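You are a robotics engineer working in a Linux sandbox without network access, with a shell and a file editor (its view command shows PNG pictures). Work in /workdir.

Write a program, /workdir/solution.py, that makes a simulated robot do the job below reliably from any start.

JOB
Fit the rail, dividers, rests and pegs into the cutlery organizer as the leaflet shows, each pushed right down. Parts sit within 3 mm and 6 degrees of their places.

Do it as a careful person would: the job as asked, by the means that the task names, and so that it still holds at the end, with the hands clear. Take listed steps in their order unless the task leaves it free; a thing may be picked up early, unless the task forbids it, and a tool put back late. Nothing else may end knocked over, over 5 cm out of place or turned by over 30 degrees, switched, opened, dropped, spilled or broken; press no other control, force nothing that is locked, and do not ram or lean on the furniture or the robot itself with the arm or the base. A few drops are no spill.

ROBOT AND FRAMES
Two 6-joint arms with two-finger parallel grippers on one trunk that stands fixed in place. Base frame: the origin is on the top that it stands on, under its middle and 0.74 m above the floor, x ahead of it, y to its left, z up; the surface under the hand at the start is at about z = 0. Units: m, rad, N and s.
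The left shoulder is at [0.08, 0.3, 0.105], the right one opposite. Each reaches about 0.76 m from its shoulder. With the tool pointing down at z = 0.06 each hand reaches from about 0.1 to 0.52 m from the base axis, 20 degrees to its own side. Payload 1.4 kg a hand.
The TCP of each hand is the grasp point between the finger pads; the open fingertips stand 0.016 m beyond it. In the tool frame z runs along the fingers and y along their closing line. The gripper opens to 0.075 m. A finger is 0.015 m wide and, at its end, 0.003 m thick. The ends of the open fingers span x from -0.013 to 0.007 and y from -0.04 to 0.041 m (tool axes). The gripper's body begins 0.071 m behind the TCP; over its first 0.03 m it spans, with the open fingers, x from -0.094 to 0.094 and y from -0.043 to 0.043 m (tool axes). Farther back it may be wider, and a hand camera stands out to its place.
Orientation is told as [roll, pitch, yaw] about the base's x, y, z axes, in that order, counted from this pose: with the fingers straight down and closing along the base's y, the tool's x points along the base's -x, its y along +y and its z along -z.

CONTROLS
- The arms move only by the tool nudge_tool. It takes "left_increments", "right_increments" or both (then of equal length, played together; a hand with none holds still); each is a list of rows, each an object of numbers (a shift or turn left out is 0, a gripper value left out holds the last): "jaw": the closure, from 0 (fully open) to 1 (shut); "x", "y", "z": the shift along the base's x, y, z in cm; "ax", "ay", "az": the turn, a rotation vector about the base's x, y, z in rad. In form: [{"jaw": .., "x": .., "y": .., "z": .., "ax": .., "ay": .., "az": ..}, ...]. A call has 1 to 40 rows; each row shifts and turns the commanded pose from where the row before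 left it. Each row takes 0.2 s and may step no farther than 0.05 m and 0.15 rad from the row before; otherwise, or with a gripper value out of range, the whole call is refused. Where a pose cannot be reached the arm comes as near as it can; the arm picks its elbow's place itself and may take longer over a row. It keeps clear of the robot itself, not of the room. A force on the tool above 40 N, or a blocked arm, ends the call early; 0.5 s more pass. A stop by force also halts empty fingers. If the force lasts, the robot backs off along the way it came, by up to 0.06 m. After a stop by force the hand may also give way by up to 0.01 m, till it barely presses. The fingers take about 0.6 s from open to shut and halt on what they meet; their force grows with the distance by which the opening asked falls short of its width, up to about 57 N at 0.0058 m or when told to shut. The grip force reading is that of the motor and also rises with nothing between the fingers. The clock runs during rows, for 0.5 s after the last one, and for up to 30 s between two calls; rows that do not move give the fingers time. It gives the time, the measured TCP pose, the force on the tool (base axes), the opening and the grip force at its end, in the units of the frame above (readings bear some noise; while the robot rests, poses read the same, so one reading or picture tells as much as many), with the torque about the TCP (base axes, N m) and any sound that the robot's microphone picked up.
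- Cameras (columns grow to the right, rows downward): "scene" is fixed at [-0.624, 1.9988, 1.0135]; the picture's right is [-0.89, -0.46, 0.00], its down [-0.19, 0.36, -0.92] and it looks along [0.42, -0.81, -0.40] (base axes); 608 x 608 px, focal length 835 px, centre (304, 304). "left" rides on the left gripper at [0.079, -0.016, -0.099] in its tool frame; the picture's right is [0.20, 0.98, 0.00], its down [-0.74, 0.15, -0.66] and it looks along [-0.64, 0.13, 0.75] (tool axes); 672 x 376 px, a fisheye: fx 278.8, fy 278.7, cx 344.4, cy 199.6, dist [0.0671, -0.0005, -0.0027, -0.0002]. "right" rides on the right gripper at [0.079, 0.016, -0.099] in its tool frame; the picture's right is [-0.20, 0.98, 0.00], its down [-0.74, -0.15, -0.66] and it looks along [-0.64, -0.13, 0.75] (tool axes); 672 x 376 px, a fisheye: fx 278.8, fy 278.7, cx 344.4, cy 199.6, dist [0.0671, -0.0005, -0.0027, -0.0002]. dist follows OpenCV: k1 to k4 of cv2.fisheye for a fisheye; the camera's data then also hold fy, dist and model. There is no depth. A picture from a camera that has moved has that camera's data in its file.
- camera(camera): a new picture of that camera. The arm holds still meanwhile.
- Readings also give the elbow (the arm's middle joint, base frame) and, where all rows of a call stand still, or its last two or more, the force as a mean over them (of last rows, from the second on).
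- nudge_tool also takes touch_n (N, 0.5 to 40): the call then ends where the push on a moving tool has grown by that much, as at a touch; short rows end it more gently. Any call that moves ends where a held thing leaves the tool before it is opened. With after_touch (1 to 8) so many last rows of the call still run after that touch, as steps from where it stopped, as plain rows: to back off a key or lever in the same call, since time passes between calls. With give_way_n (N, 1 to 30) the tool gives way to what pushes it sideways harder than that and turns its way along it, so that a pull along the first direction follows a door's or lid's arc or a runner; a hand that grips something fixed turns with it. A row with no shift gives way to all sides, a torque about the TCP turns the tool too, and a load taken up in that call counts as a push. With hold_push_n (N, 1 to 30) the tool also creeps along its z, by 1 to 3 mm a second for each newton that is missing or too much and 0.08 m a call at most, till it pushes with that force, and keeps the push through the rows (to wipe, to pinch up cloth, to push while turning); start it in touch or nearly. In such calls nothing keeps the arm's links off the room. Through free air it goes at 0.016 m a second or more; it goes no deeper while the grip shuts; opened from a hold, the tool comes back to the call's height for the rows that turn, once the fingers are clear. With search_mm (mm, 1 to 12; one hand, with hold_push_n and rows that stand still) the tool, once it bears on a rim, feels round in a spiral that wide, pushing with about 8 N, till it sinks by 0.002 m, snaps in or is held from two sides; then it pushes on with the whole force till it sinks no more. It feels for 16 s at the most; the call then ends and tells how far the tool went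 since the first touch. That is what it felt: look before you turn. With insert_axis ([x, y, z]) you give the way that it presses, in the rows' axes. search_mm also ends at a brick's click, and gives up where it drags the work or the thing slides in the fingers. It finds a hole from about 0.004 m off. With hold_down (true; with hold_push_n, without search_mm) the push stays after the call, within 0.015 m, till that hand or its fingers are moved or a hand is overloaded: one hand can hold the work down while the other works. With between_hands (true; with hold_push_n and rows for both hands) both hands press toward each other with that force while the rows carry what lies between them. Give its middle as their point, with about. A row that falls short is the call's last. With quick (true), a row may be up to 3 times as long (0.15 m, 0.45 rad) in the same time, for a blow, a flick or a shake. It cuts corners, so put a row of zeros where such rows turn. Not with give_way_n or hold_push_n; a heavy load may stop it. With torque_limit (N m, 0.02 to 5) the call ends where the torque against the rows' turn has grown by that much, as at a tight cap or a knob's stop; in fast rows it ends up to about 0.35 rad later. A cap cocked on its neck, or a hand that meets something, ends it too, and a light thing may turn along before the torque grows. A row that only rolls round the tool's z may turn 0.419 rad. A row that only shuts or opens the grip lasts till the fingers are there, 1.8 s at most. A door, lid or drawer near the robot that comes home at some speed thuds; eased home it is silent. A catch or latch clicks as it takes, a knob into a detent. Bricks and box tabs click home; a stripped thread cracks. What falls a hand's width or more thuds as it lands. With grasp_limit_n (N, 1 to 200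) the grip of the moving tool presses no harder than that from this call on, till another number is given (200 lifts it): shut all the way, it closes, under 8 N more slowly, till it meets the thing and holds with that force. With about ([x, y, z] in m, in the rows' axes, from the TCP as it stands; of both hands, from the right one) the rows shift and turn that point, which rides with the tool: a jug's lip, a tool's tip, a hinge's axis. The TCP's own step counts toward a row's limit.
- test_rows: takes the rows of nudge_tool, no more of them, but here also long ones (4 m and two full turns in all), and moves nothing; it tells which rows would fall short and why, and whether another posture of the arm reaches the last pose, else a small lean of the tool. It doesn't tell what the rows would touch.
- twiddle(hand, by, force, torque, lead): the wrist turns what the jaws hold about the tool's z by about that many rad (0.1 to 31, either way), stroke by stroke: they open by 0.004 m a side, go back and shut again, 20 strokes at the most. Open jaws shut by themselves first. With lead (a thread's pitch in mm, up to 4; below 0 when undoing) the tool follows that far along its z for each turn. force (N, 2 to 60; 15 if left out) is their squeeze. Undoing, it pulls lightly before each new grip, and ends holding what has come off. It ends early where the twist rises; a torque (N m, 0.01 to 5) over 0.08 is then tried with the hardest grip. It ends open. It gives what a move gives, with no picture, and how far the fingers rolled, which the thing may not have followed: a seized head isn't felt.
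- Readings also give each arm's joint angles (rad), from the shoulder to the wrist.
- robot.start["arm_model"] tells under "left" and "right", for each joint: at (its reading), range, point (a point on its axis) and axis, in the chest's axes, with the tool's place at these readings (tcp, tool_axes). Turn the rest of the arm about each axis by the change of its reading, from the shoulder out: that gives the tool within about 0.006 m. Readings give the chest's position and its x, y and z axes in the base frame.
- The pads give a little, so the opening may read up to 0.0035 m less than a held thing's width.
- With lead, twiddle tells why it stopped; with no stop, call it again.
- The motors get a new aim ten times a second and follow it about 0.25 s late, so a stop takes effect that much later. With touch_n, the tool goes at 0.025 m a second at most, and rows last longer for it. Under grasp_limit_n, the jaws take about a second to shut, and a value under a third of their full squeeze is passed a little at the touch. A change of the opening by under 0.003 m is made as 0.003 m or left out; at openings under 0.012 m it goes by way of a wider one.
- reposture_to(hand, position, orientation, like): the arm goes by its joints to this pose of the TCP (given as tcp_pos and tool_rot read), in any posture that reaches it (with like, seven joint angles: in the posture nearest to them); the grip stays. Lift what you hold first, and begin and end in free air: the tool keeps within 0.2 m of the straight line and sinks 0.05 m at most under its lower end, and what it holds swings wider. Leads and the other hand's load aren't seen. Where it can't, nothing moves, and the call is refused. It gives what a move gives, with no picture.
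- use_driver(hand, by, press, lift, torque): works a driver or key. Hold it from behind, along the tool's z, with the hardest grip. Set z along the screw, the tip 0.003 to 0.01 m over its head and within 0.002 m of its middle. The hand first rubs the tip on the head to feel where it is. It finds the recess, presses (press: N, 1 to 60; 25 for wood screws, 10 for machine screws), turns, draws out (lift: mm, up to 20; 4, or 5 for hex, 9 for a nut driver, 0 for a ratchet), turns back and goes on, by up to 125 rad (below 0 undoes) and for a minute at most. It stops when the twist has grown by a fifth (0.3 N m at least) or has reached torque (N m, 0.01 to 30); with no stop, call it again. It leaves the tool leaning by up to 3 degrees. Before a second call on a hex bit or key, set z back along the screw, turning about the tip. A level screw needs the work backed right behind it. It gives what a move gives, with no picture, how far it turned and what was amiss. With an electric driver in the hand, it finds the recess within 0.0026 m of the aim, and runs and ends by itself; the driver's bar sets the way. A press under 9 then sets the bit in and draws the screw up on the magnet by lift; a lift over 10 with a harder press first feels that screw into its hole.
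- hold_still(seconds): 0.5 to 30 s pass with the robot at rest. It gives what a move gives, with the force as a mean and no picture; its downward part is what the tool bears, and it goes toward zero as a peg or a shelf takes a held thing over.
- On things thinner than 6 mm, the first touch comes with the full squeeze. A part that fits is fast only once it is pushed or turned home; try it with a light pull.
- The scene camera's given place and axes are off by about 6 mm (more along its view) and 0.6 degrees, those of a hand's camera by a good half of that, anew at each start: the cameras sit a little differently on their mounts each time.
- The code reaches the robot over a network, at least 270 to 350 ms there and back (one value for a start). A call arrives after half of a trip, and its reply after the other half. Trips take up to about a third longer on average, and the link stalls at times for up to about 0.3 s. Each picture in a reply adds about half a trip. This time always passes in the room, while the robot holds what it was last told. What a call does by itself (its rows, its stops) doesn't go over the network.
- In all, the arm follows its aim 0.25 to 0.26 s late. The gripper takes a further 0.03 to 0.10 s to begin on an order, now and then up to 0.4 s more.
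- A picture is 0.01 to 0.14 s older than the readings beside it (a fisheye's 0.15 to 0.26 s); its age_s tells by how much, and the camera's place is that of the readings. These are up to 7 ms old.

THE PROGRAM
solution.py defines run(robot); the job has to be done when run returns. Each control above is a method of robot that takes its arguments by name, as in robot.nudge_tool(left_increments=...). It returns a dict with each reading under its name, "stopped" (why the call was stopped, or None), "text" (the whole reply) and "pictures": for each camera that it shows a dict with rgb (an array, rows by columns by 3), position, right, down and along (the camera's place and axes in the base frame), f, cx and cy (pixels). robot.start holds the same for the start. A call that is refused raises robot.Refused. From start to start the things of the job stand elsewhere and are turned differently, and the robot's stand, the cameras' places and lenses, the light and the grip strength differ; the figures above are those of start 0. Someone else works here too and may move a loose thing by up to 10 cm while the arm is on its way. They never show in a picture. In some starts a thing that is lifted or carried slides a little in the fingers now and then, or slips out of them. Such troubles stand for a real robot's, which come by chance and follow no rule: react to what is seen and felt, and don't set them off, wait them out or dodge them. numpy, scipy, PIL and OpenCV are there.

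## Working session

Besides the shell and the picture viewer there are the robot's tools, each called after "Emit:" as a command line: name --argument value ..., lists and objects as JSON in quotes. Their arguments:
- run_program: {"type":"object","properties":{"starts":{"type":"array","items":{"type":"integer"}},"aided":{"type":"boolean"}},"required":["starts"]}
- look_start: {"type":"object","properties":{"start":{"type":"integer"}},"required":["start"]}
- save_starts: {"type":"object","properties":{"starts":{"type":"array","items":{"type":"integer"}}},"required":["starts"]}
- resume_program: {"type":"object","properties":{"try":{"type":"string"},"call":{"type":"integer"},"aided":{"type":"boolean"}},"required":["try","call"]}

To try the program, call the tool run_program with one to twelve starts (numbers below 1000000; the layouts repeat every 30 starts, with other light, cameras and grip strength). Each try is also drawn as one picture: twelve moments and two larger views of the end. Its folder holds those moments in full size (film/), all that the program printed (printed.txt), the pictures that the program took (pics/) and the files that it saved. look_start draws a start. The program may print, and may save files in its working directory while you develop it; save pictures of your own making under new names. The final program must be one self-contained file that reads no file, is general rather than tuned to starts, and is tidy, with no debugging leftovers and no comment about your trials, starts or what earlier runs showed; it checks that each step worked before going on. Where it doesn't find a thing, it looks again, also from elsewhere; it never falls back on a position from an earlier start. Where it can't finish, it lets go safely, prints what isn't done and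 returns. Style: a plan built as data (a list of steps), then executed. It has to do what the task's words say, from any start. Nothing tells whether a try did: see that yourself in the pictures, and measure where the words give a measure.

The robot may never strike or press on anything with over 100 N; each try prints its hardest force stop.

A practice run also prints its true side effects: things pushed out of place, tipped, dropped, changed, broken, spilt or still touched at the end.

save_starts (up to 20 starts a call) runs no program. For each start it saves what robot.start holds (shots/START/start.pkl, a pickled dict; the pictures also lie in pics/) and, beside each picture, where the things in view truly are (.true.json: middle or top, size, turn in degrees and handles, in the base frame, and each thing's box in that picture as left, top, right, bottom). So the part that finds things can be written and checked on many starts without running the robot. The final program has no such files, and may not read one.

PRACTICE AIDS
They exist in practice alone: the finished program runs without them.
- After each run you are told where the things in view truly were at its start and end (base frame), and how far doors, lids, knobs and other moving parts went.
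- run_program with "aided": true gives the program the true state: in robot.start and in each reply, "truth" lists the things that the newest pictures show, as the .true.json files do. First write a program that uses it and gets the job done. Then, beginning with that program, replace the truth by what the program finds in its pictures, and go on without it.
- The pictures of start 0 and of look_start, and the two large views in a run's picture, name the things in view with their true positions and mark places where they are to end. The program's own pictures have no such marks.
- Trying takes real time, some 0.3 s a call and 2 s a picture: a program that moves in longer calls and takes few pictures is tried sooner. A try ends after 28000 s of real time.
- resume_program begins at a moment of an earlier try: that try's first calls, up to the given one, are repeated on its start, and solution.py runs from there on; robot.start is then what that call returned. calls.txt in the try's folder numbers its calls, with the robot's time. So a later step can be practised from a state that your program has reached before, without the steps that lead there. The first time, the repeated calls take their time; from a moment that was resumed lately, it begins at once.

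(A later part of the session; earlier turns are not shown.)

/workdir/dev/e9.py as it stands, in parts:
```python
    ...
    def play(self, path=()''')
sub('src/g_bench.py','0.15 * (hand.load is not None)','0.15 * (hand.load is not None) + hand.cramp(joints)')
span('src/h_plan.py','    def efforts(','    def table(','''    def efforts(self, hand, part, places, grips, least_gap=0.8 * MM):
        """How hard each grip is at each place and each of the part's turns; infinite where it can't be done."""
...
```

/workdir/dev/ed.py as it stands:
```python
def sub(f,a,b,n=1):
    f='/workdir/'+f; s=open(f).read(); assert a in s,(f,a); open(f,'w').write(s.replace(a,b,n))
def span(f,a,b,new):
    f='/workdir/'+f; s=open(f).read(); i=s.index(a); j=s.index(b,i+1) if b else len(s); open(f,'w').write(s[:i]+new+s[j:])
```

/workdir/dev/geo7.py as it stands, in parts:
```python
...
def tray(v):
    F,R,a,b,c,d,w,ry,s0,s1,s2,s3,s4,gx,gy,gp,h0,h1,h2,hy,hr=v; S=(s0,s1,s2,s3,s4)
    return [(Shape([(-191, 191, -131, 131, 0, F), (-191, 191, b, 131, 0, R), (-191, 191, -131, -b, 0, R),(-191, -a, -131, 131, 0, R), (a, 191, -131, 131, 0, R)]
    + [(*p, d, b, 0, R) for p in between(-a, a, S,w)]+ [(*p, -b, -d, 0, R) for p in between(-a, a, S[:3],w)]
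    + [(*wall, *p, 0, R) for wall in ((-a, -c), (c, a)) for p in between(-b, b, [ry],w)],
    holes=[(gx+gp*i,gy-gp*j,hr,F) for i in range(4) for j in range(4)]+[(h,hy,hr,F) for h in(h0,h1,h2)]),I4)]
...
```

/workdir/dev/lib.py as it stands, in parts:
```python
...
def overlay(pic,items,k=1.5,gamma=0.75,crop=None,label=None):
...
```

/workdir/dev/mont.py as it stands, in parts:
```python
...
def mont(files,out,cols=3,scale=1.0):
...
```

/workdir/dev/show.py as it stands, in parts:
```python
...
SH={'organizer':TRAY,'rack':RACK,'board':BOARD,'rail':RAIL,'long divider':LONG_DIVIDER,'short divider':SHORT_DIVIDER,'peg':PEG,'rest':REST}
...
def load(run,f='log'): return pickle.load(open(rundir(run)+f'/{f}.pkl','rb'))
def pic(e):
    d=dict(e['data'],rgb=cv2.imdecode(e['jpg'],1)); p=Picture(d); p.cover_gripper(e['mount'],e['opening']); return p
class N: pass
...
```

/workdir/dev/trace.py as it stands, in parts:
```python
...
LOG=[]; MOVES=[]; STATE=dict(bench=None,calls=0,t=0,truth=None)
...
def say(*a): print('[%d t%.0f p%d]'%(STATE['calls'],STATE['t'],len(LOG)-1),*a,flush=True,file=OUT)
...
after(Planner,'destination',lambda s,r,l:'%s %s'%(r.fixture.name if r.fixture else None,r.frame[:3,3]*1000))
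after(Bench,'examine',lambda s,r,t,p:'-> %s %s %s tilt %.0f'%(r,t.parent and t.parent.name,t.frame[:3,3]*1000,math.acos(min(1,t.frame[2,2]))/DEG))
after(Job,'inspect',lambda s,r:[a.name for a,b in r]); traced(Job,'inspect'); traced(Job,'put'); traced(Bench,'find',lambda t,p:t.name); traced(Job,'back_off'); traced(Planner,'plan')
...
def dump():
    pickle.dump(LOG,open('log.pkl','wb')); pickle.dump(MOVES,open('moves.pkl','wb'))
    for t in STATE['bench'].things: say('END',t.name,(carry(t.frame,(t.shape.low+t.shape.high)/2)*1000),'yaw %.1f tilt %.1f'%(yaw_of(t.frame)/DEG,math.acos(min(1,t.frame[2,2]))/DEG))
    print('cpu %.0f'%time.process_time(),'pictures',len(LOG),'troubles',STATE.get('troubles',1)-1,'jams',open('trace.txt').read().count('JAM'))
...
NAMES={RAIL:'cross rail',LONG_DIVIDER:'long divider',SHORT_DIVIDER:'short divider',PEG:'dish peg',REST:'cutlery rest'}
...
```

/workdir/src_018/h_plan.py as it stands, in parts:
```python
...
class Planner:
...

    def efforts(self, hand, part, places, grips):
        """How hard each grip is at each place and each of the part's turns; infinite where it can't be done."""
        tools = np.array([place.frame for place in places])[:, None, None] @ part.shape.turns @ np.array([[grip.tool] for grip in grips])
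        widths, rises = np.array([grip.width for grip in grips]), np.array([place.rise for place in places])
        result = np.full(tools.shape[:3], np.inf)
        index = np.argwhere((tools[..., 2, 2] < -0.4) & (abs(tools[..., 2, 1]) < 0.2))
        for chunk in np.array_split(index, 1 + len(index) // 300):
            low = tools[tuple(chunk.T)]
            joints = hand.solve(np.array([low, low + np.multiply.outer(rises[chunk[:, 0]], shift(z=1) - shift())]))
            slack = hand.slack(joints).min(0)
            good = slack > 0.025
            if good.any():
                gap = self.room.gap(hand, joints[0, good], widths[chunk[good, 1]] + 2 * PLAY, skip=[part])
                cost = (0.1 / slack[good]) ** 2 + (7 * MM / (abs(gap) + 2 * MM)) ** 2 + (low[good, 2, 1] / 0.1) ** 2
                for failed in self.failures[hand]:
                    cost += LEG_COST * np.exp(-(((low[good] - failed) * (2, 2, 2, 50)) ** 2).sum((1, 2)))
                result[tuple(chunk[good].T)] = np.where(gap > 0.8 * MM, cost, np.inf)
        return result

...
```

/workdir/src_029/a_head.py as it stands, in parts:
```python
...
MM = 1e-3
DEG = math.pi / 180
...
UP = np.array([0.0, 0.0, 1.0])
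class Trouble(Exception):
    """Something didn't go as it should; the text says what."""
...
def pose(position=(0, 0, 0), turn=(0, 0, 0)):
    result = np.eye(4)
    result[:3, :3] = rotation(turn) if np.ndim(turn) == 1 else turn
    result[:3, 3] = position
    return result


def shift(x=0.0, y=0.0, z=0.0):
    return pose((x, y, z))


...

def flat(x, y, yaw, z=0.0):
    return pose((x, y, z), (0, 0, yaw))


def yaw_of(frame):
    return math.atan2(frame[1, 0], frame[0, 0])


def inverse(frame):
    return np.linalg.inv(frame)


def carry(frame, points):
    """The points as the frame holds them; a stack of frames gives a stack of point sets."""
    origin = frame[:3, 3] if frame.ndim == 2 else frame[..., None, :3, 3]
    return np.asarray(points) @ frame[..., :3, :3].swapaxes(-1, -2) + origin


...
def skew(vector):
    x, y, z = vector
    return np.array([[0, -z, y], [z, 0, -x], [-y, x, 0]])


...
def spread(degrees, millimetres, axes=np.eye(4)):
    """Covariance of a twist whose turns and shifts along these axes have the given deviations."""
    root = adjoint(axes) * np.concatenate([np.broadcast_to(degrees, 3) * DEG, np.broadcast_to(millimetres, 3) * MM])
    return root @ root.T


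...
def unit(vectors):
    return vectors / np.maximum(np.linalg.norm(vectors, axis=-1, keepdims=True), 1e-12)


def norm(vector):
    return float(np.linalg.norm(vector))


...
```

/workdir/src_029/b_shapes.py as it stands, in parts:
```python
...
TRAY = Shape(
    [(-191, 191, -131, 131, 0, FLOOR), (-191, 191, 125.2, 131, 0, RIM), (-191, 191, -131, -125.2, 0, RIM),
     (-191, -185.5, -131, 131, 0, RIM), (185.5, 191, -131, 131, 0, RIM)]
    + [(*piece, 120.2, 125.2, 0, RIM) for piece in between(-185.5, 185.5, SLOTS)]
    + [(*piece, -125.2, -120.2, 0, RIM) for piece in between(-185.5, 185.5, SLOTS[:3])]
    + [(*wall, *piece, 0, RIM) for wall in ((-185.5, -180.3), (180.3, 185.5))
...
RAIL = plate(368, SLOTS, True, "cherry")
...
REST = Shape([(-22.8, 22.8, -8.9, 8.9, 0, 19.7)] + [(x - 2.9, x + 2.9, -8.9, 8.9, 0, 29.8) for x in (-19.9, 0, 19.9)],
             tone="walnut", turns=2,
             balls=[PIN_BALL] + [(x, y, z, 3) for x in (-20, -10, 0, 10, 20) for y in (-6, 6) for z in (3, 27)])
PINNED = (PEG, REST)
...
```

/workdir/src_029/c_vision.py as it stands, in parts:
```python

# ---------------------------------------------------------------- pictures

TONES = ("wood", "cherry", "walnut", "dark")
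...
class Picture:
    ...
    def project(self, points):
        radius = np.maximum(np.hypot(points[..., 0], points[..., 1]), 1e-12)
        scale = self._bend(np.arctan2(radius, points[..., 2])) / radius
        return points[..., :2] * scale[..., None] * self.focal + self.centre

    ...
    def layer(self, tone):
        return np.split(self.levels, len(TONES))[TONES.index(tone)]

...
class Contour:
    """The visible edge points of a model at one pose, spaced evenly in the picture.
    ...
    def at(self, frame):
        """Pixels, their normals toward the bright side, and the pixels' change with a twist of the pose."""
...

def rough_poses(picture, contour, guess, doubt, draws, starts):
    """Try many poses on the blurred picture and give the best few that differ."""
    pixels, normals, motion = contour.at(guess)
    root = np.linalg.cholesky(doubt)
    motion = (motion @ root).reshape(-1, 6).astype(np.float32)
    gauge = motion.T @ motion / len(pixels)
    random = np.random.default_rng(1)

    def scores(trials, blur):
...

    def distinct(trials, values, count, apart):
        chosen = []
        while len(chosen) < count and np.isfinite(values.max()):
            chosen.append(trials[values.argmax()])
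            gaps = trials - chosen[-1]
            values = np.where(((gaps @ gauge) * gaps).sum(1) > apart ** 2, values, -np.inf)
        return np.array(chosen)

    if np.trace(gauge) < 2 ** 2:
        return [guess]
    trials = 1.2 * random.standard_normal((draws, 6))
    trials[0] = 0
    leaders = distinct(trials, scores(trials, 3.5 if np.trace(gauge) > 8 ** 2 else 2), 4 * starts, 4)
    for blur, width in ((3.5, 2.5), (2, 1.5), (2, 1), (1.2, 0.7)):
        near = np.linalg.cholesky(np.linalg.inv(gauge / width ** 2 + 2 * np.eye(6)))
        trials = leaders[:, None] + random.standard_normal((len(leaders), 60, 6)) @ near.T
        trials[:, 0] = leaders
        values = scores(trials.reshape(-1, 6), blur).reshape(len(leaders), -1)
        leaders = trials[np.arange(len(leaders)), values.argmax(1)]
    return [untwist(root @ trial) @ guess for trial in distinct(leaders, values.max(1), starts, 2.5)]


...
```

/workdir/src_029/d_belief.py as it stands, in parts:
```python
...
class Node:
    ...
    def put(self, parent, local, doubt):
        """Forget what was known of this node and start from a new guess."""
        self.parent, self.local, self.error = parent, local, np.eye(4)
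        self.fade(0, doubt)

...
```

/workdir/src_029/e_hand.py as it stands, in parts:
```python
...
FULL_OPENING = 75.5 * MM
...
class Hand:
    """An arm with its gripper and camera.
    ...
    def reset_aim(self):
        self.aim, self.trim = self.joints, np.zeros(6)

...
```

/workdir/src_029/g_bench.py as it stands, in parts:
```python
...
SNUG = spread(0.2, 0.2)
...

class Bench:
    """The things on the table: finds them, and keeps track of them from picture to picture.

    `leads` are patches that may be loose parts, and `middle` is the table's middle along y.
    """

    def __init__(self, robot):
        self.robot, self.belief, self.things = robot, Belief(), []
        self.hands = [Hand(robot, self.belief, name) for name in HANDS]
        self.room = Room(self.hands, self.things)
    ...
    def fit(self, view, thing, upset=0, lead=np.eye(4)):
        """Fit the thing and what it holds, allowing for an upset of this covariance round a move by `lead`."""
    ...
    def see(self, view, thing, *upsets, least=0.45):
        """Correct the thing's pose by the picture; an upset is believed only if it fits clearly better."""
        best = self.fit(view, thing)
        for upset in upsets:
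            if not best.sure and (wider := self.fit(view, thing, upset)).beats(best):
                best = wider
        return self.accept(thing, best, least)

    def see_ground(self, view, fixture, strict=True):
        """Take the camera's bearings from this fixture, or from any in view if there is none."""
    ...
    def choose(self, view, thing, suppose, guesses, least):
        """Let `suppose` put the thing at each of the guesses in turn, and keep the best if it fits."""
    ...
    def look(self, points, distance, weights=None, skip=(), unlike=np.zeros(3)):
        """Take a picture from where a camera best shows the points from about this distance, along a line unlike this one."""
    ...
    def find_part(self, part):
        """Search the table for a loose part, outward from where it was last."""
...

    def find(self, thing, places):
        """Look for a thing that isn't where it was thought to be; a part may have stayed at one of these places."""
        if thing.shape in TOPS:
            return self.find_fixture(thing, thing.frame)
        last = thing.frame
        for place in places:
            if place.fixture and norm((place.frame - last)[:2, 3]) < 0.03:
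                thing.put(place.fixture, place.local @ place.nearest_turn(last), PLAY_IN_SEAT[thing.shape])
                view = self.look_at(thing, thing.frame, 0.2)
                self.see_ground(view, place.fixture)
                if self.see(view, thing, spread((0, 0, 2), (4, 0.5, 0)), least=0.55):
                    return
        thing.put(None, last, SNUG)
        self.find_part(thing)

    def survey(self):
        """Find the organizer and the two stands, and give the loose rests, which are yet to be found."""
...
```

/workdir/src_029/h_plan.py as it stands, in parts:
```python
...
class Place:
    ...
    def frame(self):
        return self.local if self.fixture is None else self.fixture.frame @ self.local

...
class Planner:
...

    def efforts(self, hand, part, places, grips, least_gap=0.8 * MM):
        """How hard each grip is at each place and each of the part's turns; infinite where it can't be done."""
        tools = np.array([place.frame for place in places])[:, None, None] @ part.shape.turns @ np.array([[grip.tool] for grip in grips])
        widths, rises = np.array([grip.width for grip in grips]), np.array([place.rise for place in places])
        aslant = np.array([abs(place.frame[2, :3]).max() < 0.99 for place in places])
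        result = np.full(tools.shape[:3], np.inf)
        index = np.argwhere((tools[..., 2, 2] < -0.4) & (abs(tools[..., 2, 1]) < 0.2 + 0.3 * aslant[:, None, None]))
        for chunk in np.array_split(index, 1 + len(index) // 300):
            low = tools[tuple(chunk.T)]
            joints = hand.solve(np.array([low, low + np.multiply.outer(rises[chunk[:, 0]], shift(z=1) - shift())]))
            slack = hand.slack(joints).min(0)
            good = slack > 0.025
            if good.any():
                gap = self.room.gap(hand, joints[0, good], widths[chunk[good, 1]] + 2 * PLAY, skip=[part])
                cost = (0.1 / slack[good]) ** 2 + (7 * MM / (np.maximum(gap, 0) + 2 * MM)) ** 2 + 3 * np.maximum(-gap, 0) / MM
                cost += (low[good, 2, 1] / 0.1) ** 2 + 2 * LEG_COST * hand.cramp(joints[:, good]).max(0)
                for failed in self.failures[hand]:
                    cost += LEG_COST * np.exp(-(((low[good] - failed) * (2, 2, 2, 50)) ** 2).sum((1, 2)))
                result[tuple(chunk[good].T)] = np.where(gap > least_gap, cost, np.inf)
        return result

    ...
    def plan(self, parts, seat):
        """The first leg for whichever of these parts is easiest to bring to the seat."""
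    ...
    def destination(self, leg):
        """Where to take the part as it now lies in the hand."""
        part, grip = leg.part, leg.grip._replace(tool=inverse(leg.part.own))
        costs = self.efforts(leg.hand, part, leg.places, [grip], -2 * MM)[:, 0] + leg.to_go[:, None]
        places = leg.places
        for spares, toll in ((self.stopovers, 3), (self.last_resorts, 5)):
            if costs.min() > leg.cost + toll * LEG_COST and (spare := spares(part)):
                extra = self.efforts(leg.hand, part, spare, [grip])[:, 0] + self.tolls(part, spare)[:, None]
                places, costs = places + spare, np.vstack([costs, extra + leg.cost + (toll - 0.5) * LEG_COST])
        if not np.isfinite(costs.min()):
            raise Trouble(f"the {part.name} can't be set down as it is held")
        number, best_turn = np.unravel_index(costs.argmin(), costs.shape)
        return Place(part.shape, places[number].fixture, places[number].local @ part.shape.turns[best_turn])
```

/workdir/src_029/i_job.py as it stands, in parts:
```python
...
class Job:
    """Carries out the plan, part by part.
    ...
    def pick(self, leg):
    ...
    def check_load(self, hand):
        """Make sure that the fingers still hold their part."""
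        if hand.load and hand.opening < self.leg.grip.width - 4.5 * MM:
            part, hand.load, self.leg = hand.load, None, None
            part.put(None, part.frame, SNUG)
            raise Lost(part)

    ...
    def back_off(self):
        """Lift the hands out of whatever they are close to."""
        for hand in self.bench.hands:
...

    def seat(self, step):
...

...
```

View /workdir/pics/a.png

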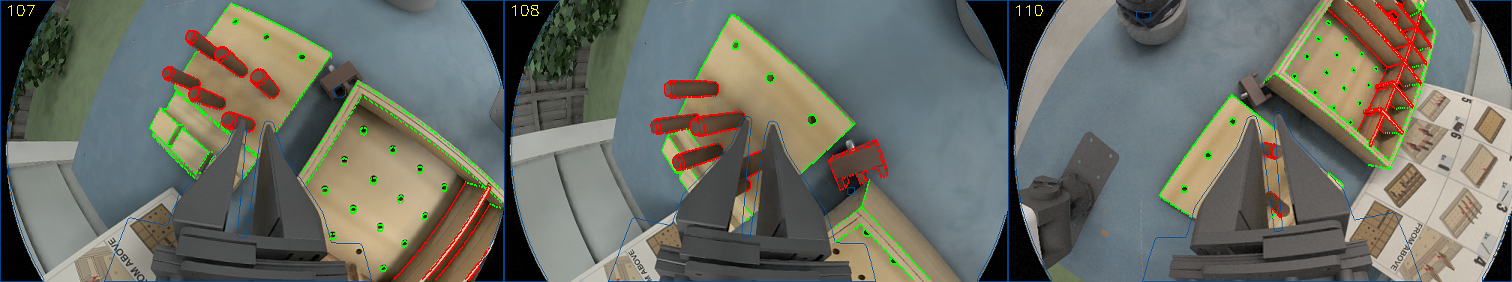

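```bash
cd /workdir/dev && cat > /tmp/e2.py <<'EOF'
from ed import *
sub('src/h_plan.py','def efforts(self, hand, part, places, grips, least_gap=0.8 * MM):','def efforts(self, hand, part, places, grips):')
sub('src/h_plan.py','np.where(gap > least_gap, cost, np.inf)','np.where(gap > -1.5 * MM, cost, np.inf)')
sub('src/h_plan.py','[grip], -2 * MM)[:, 0]','[grip])[:, 0]')
sub('src/g_bench.py','''class Bench:
''','''class Fall:
    """Works out where a dropped plate lies, by trying it in many poses on a relief of all else against the pictures.

    A throw is the x and y of the plate's middle, its yaw and its roll; its height and slope follow from the relief.
    """

    def __init__(self, part, others, random):
        self.shape, self.others, self.random, self.witnesses = part.shape, others, random, []
        self.origin = np.array([*carry(part.frame, part.shape.middle)[:2], yaw_of(part.frame), 0])
        self.scatter = np.array([0.03, 0.03, 0.03 / part.shape.high[0], 1.2])
        self.relief = np.zeros((400, 400), np.float32)
        boxes = [carry(thing.frame, list(itertools.product(*box))) for thing in others for box in thing.shape.solids]
        for corners in sorted(boxes, key=lambda corners: corners[:, 2].max()):
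            cells = np.stack(self.cells(*corners.T[:2]), 1, dtype=np.int32)
            cv2.fillConvexPoly(self.relief, cv2.convexHull(cells), max(0, corners[:, 2].max()))

    def cells(self, x, y):
        return [((place - middle) / (2 * MM) + 200.5).astype(np.int32) for place, middle in zip((x, y), self.origin)]

    def height_at(self, x, y):
        column, row = np.clip(self.cells(x, y), 0, 399)
        return self.relief[row, column]

    def poses(self, throws):
        x, y, yaw, roll = throws.astype(np.float32).T[..., None]
        half = self.shape.high[0]
        stations = np.linspace(3 * MM - half, half - 3 * MM, round(half / (3 * MM)), dtype=np.float32)
        needed = np.zeros((len(throws), len(stations)), np.float32)
        for thick, high in itertools.product((-2 * MM, 2 * MM), np.linspace(-21, 21, 5).tolist()):
            aside, up = thick * np.cos(roll) - high * MM * np.sin(roll), thick * np.sin(roll) + high * MM * np.cos(roll)
            ground = self.height_at(x + stations * np.cos(yaw) - aside * np.sin(yaw), y + stations * np.sin(yaw) + aside * np.cos(yaw))
            needed = np.maximum(needed, ground - up + MM)
        slopes = np.linspace(-1, 1, 29, dtype=np.float32) * min(0.07 / half, 0.8)
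        heights = np.stack([(needed - slope * stations).max(1) for slope in slopes], 1)
        frames = turns(2, yaw[:, 0]) @ turns(1, -np.arctan(slopes[heights.argmin(1)])) @ turns(0, roll[:, 0])
        frames[:, :3, 3] = np.column_stack([x, y, heights.min(1)])
        return frames @ pose(-self.shape.middle)

    def add(self, view):
        """Note what a picture shows: edges and timber that the known things don't account for, and how high these reach."""
        camera = view.hand.camera.frame
        rays = view.rays(np.indices(view.size).T) @ camera[:3, :3].T
        known = np.zeros(view.blind.shape, np.float32)
        for height in np.arange(2, 84, 2) * MM:
            points = camera[:2, 3] + rays[..., :2] * (height - camera[2, 3]) / np.minimum(rays[..., 2:], -0.05)
            known[self.height_at(*points.T).T >= height] = height
        outlines = np.zeros_like(view.blind)
        contour = Contour(view, [(thing.shape, thing.frame) for thing in self.others], inverse(camera), camera[2, :3], (), 6000)
        outlines[tuple(np.rint(contour.at(inverse(camera))[0]).astype(int).T[::-1])] = 1
        fresh = (view.blind | cv2.dilate(outlines, np.ones((5, 5), np.uint8))) == 0
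        if self.shape.tone == "cherry":
            timber = np.clip(5 * (view.layer("cherry") - 0.75), -1, 1)
        else:
            timber = np.where(view.rgb[..., 0] > 1.25 * view.rgb[..., 2] + 3, known == 0, -1)
        self.witnesses.append((view, camera, cv2.erode(known, np.ones((3, 3))), fresh, timber * (view.blind == 0)))

    def scores(self, throws, blur):
        frames, result = self.poses(throws), -0.01 * np.log1p(((throws - self.origin) / self.scatter) ** 2).sum(1)
        places, ways, first, second, _ = np.split(self.shape.edges[::len(self.shape.edges) // 120], [3, 6, 9, 12], axis=1)
        for view, camera, known, fresh, timber in self.witnesses:
            def seen(points):
                pixels = view.project(carry(inverse(camera) @ frames, points))
                index = tuple(np.clip(pixels + 0.5, 0, view.size - 1).astype(int).transpose(2, 0, 1)[::-1])
                return pixels, index, carry(frames, points)[..., 2] > known[index] - 2 * MM

            sight = carry(inverse(frames), camera[None, :3, 3]) - places
            pixels, index, free = seen(places)
            free &= fresh[index] & (np.maximum((sight * first).sum(2), (sight * second).sum(2)) > 0)
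            normals = unit(seen(places + MM * ways)[0] - pixels)[..., ::-1] * (1, -1)
            slopes = np.split(view.slopes(blur), len(TONES))[TONES.index(self.shape.tone)][index]
            result += (free * ((slopes * normals).sum(2) ** 2 - 0.2)).mean(1)
            _, index, free = seen(places[::3] * 0.9 + self.shape.middle * 0.1)
            result += 0.2 * (free * timber[index]).mean(1)
        return result

    def guesses(self):
        """The few poses that best explain the pictures."""
        throws = self.origin + self.scatter * self.random.standard_t(5, (16000, 4))
        throws[::2, 3] = self.random.choice((0, 1, -1, 2), len(throws) // 2, p=(0.3, 0.33, 0.33, 0.04)) * math.pi / 2
        values = np.concatenate([self.scores(some, 3.5) for some in np.split(throws, 16)])
        gauge = np.array([1, 1, self.shape.high[0], 0.02]) / MM
        for count, width, blur in ((60, 5, 3.5), (40, 3, 2), (20, 3, 2), (12, 1.5, 2), (8, 1, 1.2)):
            leaders = distinct(throws, values, np.diag(gauge ** 2), count, 8)
            trials = leaders[:, None] + width / gauge * self.random.standard_t(3, (len(leaders), 60, 4))
            trials[:, 0] = leaders
            throws = trials.reshape(-1, 4)
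            values = self.scores(throws, blur)
        return self.poses(distinct(throws, values, np.diag(gauge ** 2), 5, 8))


class Bench:
''')
span('src/c_vision.py','    def distinct(trials','    if np.trace(gauge) < 2','')
sub('src/c_vision.py','def rough_poses(','''def distinct(trials, values, gauge, count, apart):
    """The best few trials that lie this far apart, by the given gauge."""
    chosen = []
    while len(chosen) < count and np.isfinite(values.max()):
        chosen.append(trials[values.argmax()])
        gaps = trials - chosen[-1]
        values = np.where(((gaps @ gauge) * gaps).sum(1) > apart ** 2, values, -np.inf)
    return np.array(chosen)


def rough_poses(''')
sub('src/c_vision.py','else 2), 4 * starts, 4)','else 2), gauge, 4 * starts, 4)')
sub('src/c_vision.py','distinct(leaders, values.max(1), starts, 2.5)','distinct(leaders, values.max(1), gauge, starts, 2.5)')
sub('src/a_head.py','def flat(x, y','''def turns(axis, angles):
    """A stack of turns about the x, y or z axis, given as 0, 1 or 2."""
    spin, angles = np.pad(skew(np.eye(3)[axis]), (0, 1)), np.asarray(angles)[..., None, None]
    return np.eye(4) + np.sin(angles) * spin + (1 - np.cos(angles)) * (spin @ spin)


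def flat(x, y''')
sub('src/g_bench.py','''    def find(self, thing, places):''','''    def find_plate(self, part):
        """Look at where a plate fell from several sides, till two pictures running agree on how it lies."""
        fall = Fall(part, [thing for thing in self.things if thing is not part], self.random)
        around = carry(part.frame, (part.shape.corners - part.shape.middle) * (1, 15, 1)) * (1, 1, 0) + 0.03 * UP
        sight, known = np.zeros(3), False

        def suppose(frame):
            on_tray = (abs(carry(inverse(self.tray.frame) @ frame, part.shape.middle)) < TRAY.high)[:2].all()
            doubt = spread((6, 1.5, 1.5), (5, 3, 3), pose(part.shape.middle))
            part.put(*((self.tray, inverse(self.tray.frame) @ frame) if on_tray else (None, frame)), doubt)

        for _ in range(6):
            if not known:
                part.put(None, shift(z=-1) @ part.frame, SNUG)
            view = self.look(around, 0.28, skip=[part], unlike=sight)
            sight = around.mean(0) - view.hand.camera.frame[:3, 3]
            self.see_ground(view, None)
            fall.add(view)
            if known and self.see(view, part, least=0.5):
                return
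            known = self.choose(view, part, suppose, fall.guesses(), 0.45)
        part.put(None, flat(*fall.origin[:3], -1), SNUG)
        raise Trouble(f"the {part.name} can't be found")

    def find(self, thing, places):''')
sub('src/g_bench.py','''        self.find_part(thing)
''','''        (self.find_part if thing.shape in PINNED else self.find_plate)(thing)
''')
EOF
PYTHONPATH=. python3 /tmp/e2.py && cat > drop.py <<'EOF'

# ---- development: deliberate drops
import zlib
DROP=dict(armed=False,rng=None)
_play2=Hand.play
def play2(s,path=(),**k):
    if DROP['armed'] and s.load is not None and k.get('pause')==2 and len(path)>5:
        DROP['armed']=False; n=int(DROP['rng'].uniform(0.15,1.0)**0.7*len(path)); n=max(3,min(n,len(path)))
        _nudge=s.nudge
        def nudge(rows,**o):
            rows[max(0,len(rows)-2)]['jaw']=1-(s.opening+0.008)/FULL_OPENING; return _nudge(rows,**o)
        if n>40: _play2(s,path[:n-30]); path=path[n-30:]; n=30
        s.nudge=nudge
        try: _play2(s,path[:n])
        except Trouble: pass
        finally: del s.nudge
        _play2(s,jaw=0,pause=4); s.reset_aim(); say('DROPPED',s.load.name,'row',n,len(path),s.load.frame[:3,3]*1000,'tilt %.0f'%(math.acos(s.load.frame[2,2])/DEG)); raise Trouble('dropped')
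    return _play2(s,path,**k)
Hand.play=play2
def seed(robot): DROP['rng']=np.random.default_rng(zlib.crc32(np.asarray(robot.start['pictures']['left']['rgb']).tobytes()))
def report(b,part):
    m=carry(part.frame,part.shape.middle); T=[t for t in STATE['truth'] if t['name']==NAMES[part.shape]]
    t=min(T,key=lambda t:norm(t['centre']-m)) if T else None
    return '%s %s yaw %.0f tilt %.0f | true %s'%(part.name,m*1000,yaw_of(part.frame)/DEG,math.acos(np.clip(part.frame[2,2],-1,1))/DEG,t and (np.array(t['centre'])*1000,t['yaw'],t['tilt']))
_fpl=Bench.find_plate
def fpl(s,part):
    first=len(LOG); last=part.frame; FALLS.append(dict(part=s.things.index(part),last=last,first=first)); say('find_plate')
    try: _fpl(s,part); say('find_plate ->',report(s,part)); print('found',len(LOG)-first,report(s,part))
    except Trouble as e: print('not found',part.name); raise
    finally: FALLS[-1]['end']=len(LOG); pickle.dump(FALLS,open('falls.pkl','wb'))
FALLS=[]; Bench.find_plate=fpl
EOF
cat > t_falls.py <<'EOF'

def do(self,plan):
    b=self.bench; b.survey(); b.things[:]=[t for t in b.things if t.shape is not REST]
    k=int(DROP['rng'].choice([0,0,1,2,3,3,4]))
    for step in plan[:k]: self.fit(step)
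    used=list(self.fitted.values())
    for step in [plan[k]]+[plan[j] for j in (1,2,4,5) if j>k][-3:]:
        spare=[t for t in b.things if t.shape is step.shape and t not in used]
        try:
            leg=self.planner.plan(spare,self.seat(step)); self.pick(leg); used.append(leg.part); DROP['armed']=True
            try: self.put(self.leg)
            except Trouble: pass
            try: self.check_load(leg.hand)
            except Lost: 
                self.back_off(); b.find_plate(leg.part)
        except Trouble as e: say('gave up',e)
Job.do=do; judge=lambda r:None; LIMIT=99
_run3=run
def run(robot): seed(robot); _run3(robot)
EOF
./mk.sh "dev/trace.py dev/drop.py dev/t_falls.py"; cat > f2.py <<'EOF'
from show import *
# offline test on the real drop of start 53
L=load('026_53'); 
i=[k for k in range(1,len(L)) if L[k]['load'] is None and L[k-1]['load'] is not None][0]; print(i,len(L))
def things(e): 
    out=[]
    for n,f in e['things']:
        t=N(); t.shape=SH[n]; t.frame=f; out.append(t)
    return out
T=things(L[i-1]); p=T[3]; p.frame=shift(z=1)@L[i]['things'][3][1] if L[i]['things'][3][1][2,3]<-0.5 else p.frame; p.frame=things(L[i-1])[3].frame
print([t for t in L[i]['truth'] if 'rail' in t['name']])
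p.frame=flat(*L[i]['things'][3][1][:2,3],yaw_of(p.frame)+float(sys.argv[1]))
t0=time.time(); F=Fall(p,[t for t in T if t is not p],np.random.default_rng(0)); print(F.origin)
F.add(view(L[i])); print(time.time()-t0); G=F.guesses(); print(time.time()-t0)
for g in G: print(carry(g,RAIL.middle)*1000,yaw_of(g)/DEG,math.acos(g[2,2])/DEG)
C=inverse(L[i]['cam']); mont([overlay(pic(L[i]),[(RAIL,C@G[0],(0,255,0),C[:3,2])],k=1)],'/workdir/pics/a.png',1)
EOF
python3 f2.py 0; grep -A8 "held thing" ../runs/026_start53/trace.txt | cut -c1-150 | head -14
```

```text
2212 solution.py
53 260
[{'name': 'cross rail', 'centre': [0.397, -0.224, 0.06], 'size': [0.368, 0.006, 0.044], 'yaw': -90.0, 'tilt': 9, 'foot_top_z': [0.015, 0.106]}]
[ 0.362 -0.228  0.008  0.   ]
0.29219651222229004
1.3336880207061768
[ 572.264 -259.364   53.116] -7.7675176677041655 39.72011299611773
[ 578.947 -263.295   52.215] -6.054101474356976 41.05582452186025
[ 593.394 -279.057   48.108] -7.107048493083483 46.090937491793674
[ 577.474 -268.966   54.574] -7.23395453102843 27.905958837225484
[ 595.255 -286.263   50.559] -6.641927012397271 34.53082169966326
[121 t425 p52] STOP/SOUND stopped in row 31 (right hand): the held thing left the tool; the commanded pose is now the measured one ["right joints allo
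[121 t425 p52] TROUBLE in put the right arm was stopped: stopped in row 31 (right hand): the held thing left the tool; the commanded pose is now the m
[121 t425 p52] back_off 
[124 t429 p52] find rail
[124 t429 p52] find_part rail [ 362.  -228.4  123.6]
[124 t429 p52] examine [ 502.1 -154.4   20. ]
[126 t437 p53]    fit organizer 0.83 n900 c8 [ 2.3  0.  -1.6  0.  -0.4 -0.3]  
[126 t437 p53] examine -> False None [  362.   -228.4 -1000. ] tilt 0
[128 t442 p54]    fit board 0.72 n900 c2 [-0.2  0.1 -1.2  0.1  0.1 -0. ]  
[130 t448 p55]    fit board 0.67 n179 c1 [ 0.5  0.7 -0.9  0.1  0.1  0. ]  
```

```bash
cd /workdir; wc -l src/*.py; cat dev/mk.sh; cat src/a_head.py src/b_shapes.py
```

```text
   136 src/a_head.py
   176 src/b_shapes.py
   243 src/c_vision.py
    82 src/d_belief.py
   202 src/e_hand.py
   122 src/f_room.py
   542 src/g_bench.py
   209 src/h_plan.py
   347 src/i_job.py
  2059 total
#!/bin/bash
# usage: dev/mk.sh [experiment.py]
cd /workdir; cat src/*.py $1 > solution.py; python3 -m py_compile solution.py && wc -l solution.py
"""Assemble the cutlery organizer: rail, dividers, rests and pegs, in the leaflet's order.

The arm's readings are some millimetres and degrees off, so every part is placed by
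sight: the hand camera fits solid models of the things to their edges, and those fits
also calibrate the arms as the work goes on. Lengths are in metres, angles in radians.
"""
import collections
import contextlib
import functools
import itertools
import math

import cv2
import numpy as np

MM = 1e-3
DEG = math.pi / 180
HANDS = ("left", "right")
UP = np.array([0.0, 0.0, 1.0])


class Trouble(Exception):
    """Something didn't go as it should; the text says what."""


class Lost(Trouble):
    """A thing isn't where it was thought to be."""

    def __init__(self, thing, fault="isn't where it was"):
        super().__init__(f"the {thing.name} {fault}")
        self.thing = thing


# ---------------------------------------------------------------- poses

def rotation(vector):
    return cv2.Rodrigues(np.asarray(vector, float))[0]


def rotvec(matrix):
    axis = np.array([matrix[2, 1] - matrix[1, 2], matrix[0, 2] - matrix[2, 0], matrix[1, 0] - matrix[0, 1]]) / 2
    sine, cosine = np.linalg.norm(axis), (np.trace(matrix[:3, :3]) - 1) / 2
    if cosine < -0.99:
        return cv2.Rodrigues(np.array(matrix[:3, :3]))[0].ravel()
    return axis if sine < 1e-9 else axis * math.atan2(sine, cosine) / sine


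def pose(position=(0, 0, 0), turn=(0, 0, 0)):
    result = np.eye(4)
    result[:3, :3] = rotation(turn) if np.ndim(turn) == 1 else turn
    result[:3, 3] = position
    return result


def shift(x=0.0, y=0.0, z=0.0):
    return pose((x, y, z))


def turn(x=0.0, y=0.0, z=0.0):
    return pose(turn=(x, y, z))


def turns(axis, angles):
    """A stack of turns about the x, y or z axis, given as 0, 1 or 2."""
    spin, angles = np.pad(skew(np.eye(3)[axis]), (0, 1)), np.asarray(angles)[..., None, None]
    return np.eye(4) + np.sin(angles) * spin + (1 - np.cos(angles)) * (spin @ spin)


def flat(x, y, yaw, z=0.0):
    return pose((x, y, z), (0, 0, yaw))


def yaw_of(frame):
    return math.atan2(frame[1, 0], frame[0, 0])


def inverse(frame):
    return np.linalg.inv(frame)


def carry(frame, points):
    """The points as the frame holds them; a stack of frames gives a stack of point sets."""
    origin = frame[:3, 3] if frame.ndim == 2 else frame[..., None, :3, 3]
    return np.asarray(points) @ frame[..., :3, :3].swapaxes(-1, -2) + origin


def twist(frame):
    """A small pose as six numbers: rotation vector, then shift."""
    return np.concatenate([rotvec(frame), frame[:3, 3]])


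def untwist(numbers):
    return pose(numbers[3:], numbers[:3])


def skew(vector):
    x, y, z = vector
    return np.array([[0, -z, y], [z, 0, -x], [-y, x, 0]])


def adjoint(frame):
    result = np.zeros((6, 6))
    result[:3, :3] = result[3:, 3:] = frame[:3, :3]
    result[3:, :3] = skew(frame[:3, 3]) @ frame[:3, :3]
    return result


def spread(degrees, millimetres, axes=np.eye(4)):
    """Covariance of a twist whose turns and shifts along these axes have the given deviations."""
    root = adjoint(axes) * np.concatenate([np.broadcast_to(degrees, 3) * DEG, np.broadcast_to(millimetres, 3) * MM])
    return root @ root.T


def level(frame):
    """The base's axes as seen from the frame."""
    return pose(turn=frame[:3, :3].T)


def unit(vectors):
    return vectors / np.maximum(np.linalg.norm(vectors, axis=-1, keepdims=True), 1e-12)


def norm(vector):
    return float(np.linalg.norm(vector))


def wrap(angle):
    return (angle + math.pi) % (2 * math.pi) - math.pi


def along(corners, spacing):
    """Evenly spaced points on a line through the corners; the first three numbers of each are its place."""
    corners = np.array(corners, float)
    marks = np.cumsum(np.linalg.norm(np.diff(corners[:, :3], axis=0, prepend=corners[:1, :3]), axis=1))
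    stops = np.linspace(0, marks[-1], math.ceil(marks[-1] / spacing) + 1)
    return np.stack([np.interp(stops, marks, column) for column in corners.T], 1)

# ---------------------------------------------------------------- shapes

class Shape:
    """A solid of boxes, upright rods and drilled holes, given in mm in its own frame.

    A box is (x0, x1, y0, y1, z0, z1), a rod (x, y, radius, z0, z1), a hole (x, y, radius, z).
    `tone` names the picture channel in which the solid stands out. A part that is carried has
    `balls` (x, y, z, radius) that outline it, and looks the same at each of `turns` turns about z.
    """

    def __init__(self, boxes=(), rods=(), holes=(), tone="wood", balls=(), turns=1):
        self.boxes = np.array(boxes, float).reshape(-1, 3, 2) * MM
        self.rods = np.array(rods, float).reshape(-1, 5) * MM
        self.holes = np.array(holes, float).reshape(-1, 4) * MM
        self.balls = np.array(balls, float).reshape(-1, 4) * MM
        self.tone, self.turns = tone, np.array([turn(z=2 * math.pi * k / turns) for k in range(turns)])
        staves = [[(x - r * a, x + r * a), (y - r * b, y + r * b), (z0, z1)]
                  for x, y, r, z0, z1 in self.rods for a, b in ((0.92, 0.38), (0.7, 0.7), (0.38, 0.92))]
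        self.solids = np.concatenate([self.boxes, np.reshape(staves, (-1, 3, 2))])
        self.low, self.high = self.solids[:, :, 0].min(0), self.solids[:, :, 1].max(0)
        self.corners, self.middle = np.array(list(itertools.product(*zip(self.low, self.high)))), (self.low + self.high) / 2
        self.edges = self._box_edges()

    def contains(self, points):
        inside = (points[:, None] > self.solids[:, :, 0]) & (points[:, None] < self.solids[:, :, 1])
        return inside.all(2).any(1)

    def _box_edges(self):
        """Points on the outer edges: place, direction, the two faces' normals and the spacing."""
        axes, found = np.eye(3), [np.zeros((0, 13))]
        for box, axis, ends in itertools.product(self.boxes, range(3), itertools.product((0, 1), repeat=2)):
            length = box[axis, 1] - box[axis, 0]
            count = max(1, round(length / (1.5 * MM)))
            across = [k for k in range(3) if k != axis]
            points = np.zeros((count, 3))
            points[:, axis] = box[axis, 0] + (np.arange(count) + 0.5) * length / count
            points[:, across] = box[across, ends]
            first, second = (axes[k] * (2 * end - 1) for k, end in zip(across, ends))
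            for way in (first + second, first - second, second - first):
                points = points[~self.contains(points + 0.2 * MM * way)]
            tail = np.concatenate([axes[axis], first, second, [length / count]])
            found.append(np.hstack([points, np.tile(tail, (len(points), 1))]))
        return np.vstack(found)

    def outline(self, eye, up):
        """Edge points that face `eye`: place, step along the edge, and the way to its brighter side."""
        edges = [self.edges]
        angles = np.arange(32) * math.pi / 16
        ring = np.stack([np.cos(angles), np.sin(angles), 0 * angles], 1)
        tangent = np.cross(UP, ring)
        for x, y, radius, z0, z1 in self.rods:
            for z, end in ((z0, -1), (z1, 1)):
                edges.append(np.hstack([(x, y, z) + radius * ring, tangent, ring,
                                        np.tile([0, 0, end, radius * math.pi / 16], (32, 1))]))
        places, ways, first, second, steps = np.split(np.vstack(edges), [3, 6, 9, 12], axis=1)
        sight = unit(eye - places)
        facing = np.stack([(sight * first).sum(1), (sight * second).sum(1)], 1)
        faces_up = np.stack([first @ up, second @ up], 1) > 0.7
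        seen = facing > 0.03
        loose = len(self.balls) > 0
        lit = seen & faces_up & (seen[:, ::-1] | (not loose)) if self.tone == "wood" else seen & ~seen[:, ::-1]
        bright = -(lit[:, :1] * second + lit[:, 1:] * first)
        keep = seen.any(1) & ((places[:, 2] > 1 * MM) | loose)
        parts = [(places[keep], (ways * steps)[keep], bright[keep])]
        for x, y, radius, z0, z1 in self.rods:
            offset = eye[:2] - (x, y)
            if norm(offset) > 1.5 * radius:
                heights = np.arange(z0 + MM, z1, 1.5 * MM)
                for side in (-1, 1):
                    angle = math.atan2(offset[1], offset[0]) + side * math.acos(radius / norm(offset))
                    out = np.tile([math.cos(angle), math.sin(angle), 0], (len(heights), 1))
                    parts.append(((x, y, 0) + radius * out + heights[:, None] * UP, 0 * out + 1.5 * MM * UP, -out))
        for x, y, radius, z in self.holes:
            parts.append(((x, y, z) + radius * ring, tangent * radius * math.pi / 6, ring))
        return [np.vstack(column) for column in zip(*parts)]

    def hides(self, points, eye):
        """Which of the points this solid hides from the eye."""
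        hidden = crosses(points, eye, np.stack([self.low, self.high], 1)[None])
        hidden[hidden] = crosses(points[hidden], eye, self.solids)
        return hidden

    def distance(self, points, limit):
        """How far the points are from this solid; a rough figure where that is over the limit."""
        result = np.linalg.norm(points - np.clip(points, self.low, self.high), axis=-1)
        near = result < limit
        close = points[near][:, None]
        outside = close - np.clip(close, self.solids[:, :, 0], self.solids[:, :, 1])
        result[near] = np.sqrt(np.einsum("nbk,nbk->nb", outside, outside).min(1))
        return result


class Fingertips:
    """The outline of the two open fingers, as the hand's camera sees it, in the tool frame."""

    tone = "dark"

    def __init__(self, corners, opening):
        corners = np.array(corners, float) * MM + (0, opening / 2, 0)
        places = np.concatenate([np.linspace(a, b, 20, endpoint=False) + (b - a) / 40 for a, b in zip(corners, corners[1:])])
        steps = np.repeat(np.diff(corners, axis=0) / 20, 20, axis=0)
        inward = unit(corners[[0, -1]].mean(0) - places)
        self.parts = [np.vstack([part, part * (1, -1, 1)]) for part in (places, steps, inward)]

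    def outline(self, eye, up):
        return self.parts

    def hides(self, points, eye):
        return np.zeros(len(points), bool)


def crosses(points, eye, boxes):
    """Whether the line from each point to the eye passes through one of the boxes."""
    sight = eye - points
    sight = 1 / np.where(abs(sight) < 1e-9, 1e-9, sight)
    enter, leave = np.zeros((len(points), len(boxes))), 1.0
    for k in range(3):
        a = (boxes[:, k, 0] + 0.25 * MM - points[:, k, None]) * sight[:, k, None]
        b = (boxes[:, k, 1] - 0.25 * MM - points[:, k, None]) * sight[:, k, None]
        enter, leave = np.maximum(enter, np.minimum(a, b)), np.minimum(leave, np.maximum(a, b))
    return (enter < leave).any(1)


def between(start, end, gaps, width=7.2):
    """The stretches that remain of start..end when gaps are cut at these places."""
    marks = [start] + [gap + side * width / 2 for gap in gaps for side in (-1, 1)] + [end]
    return list(zip(marks[::2], marks[1::2]))


def plate(length, notches, open_upward, tone="wood"):
    """A plate along x, 6 mm thick and 44 mm high, with its origin in the middle of its lower edge."""
    whole, cut = ((0, 22), (22, 44)) if open_upward else ((22, 44), (0, 22))
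    end = length / 2
    boxes = [(-end, end, -2.9, 2.9, *whole)] + [(*piece, -2.9, 2.9, *cut) for piece in between(-end, end, notches)]
    return Shape(boxes, tone=tone, balls=along([(3 - end, 0, 41, 3), (3 - end, 0, 3, 3), (end - 3, 0, 3, 3), (end - 3, 0, 41, 3)], 7))


# The tray's frame is that of the leaflet's view from above: x to the right, y toward the rail.
FLOOR, RIM, RAIL_Y = 15.2, 59.0, 62.0
SLOTS = (-122.0, -64.0, -6.0, 56.0, 118.0)
GRID = {(row, column): (22.5 + 44 * column, 35.5 - 44 * row) for row in range(4) for column in range(4)}
REST_HOLES = ((-152.5, 10.0), (-93.0, 10.0), (-35.0, 10.0))
TRAY = Shape(
    [(-191, 191, -131, 131, 0, FLOOR), (-191, 191, 125.2, 131, 0, RIM), (-191, 191, -131, -125.2, 0, RIM),
     (-191, -185.5, -131, 131, 0, RIM), (185.5, 191, -131, 131, 0, RIM)]
    + [(*piece, 120.2, 125.2, 0, RIM) for piece in between(-185.5, 185.5, SLOTS)]
    + [(*piece, -125.2, -120.2, 0, RIM) for piece in between(-185.5, 185.5, SLOTS[:3])]
    + [(*wall, *piece, 0, RIM) for wall in ((-185.5, -180.3), (180.3, 185.5))
       for piece in between(-125.2, 125.2, [RAIL_Y])],
    holes=[(x, y, 4.1, FLOOR) for x, y in (*GRID.values(), *REST_HOLES)])

# The rack that holds the long plates, and the board with the holder of the short ones.
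RACK_SLOTS = (-60, -20, 20, 60)
RACK = Shape([(-90, 90, -80, 80, 0, 6)]
             + [(*bar, *piece, 0, 20.8) for bar in ((-90, -70), (70, 90)) for piece in between(-80, 80, RACK_SLOTS, 9.5)])
BOARD_TOP = 15.7
PEG_HOLES = tuple(itertools.product((-45, 10), (-55, 0, 55)))
BOARD = Shape([(-130, 35, -90, 90, 0, BOARD_TOP), (40, 130, -90, 90, 0, 6)]
              + [(75, 115, *piece, 0, 20.7) for piece in between(-90, 90, (-35, 35), 9.7)],
              holes=[(x, y, 4.6, BOARD_TOP) for x, y in PEG_HOLES + ((-105, 60), (-105, 0), (-105, -60))])

# Pegs and rests have their origin where the pin leaves the body.
PIN = 10
RAIL = plate(368, SLOTS, True, "cherry")
LONG_DIVIDER = plate(248, [RAIL_Y], False)
SHORT_DIVIDER = plate(73, [-25.5], False)
PIN_BALL = (0, 0, 3 - PIN, 3)
PEG = Shape(rods=[(0, 0, 8.9, 0, 61.7), (0, 0, 7, 1, 65.8)], tone="walnut", turns=24,
            balls=[PIN_BALL] + [(0, 0, z, 9) for z in range(4, 62, 8)])
REST = Shape([(-22.8, 22.8, -8.9, 8.9, 0, 19.7)] + [(x - 2.9, x + 2.9, -8.9, 8.9, 0, 29.8) for x in (-19.9, 0, 19.9)],
             tone="walnut", turns=2,
             balls=[PIN_BALL] + [(x, y, z, 3) for x in (-20, -10, 0, 10, 20) for y in (-6, 6) for z in (3, 27)])
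PINNED = (PEG, REST)
FINGERTIPS = Fingertips([(7, 10.8, -20), (7, 7.3, -11.6), (6.6, 2.8, 15.8), (6.6, 0, 15.8), (-4.4, 0, 15.8),
                         (-18.5, 0.45, 2), (-30.6, 0.45, -16)], 75.1 * MM)
```

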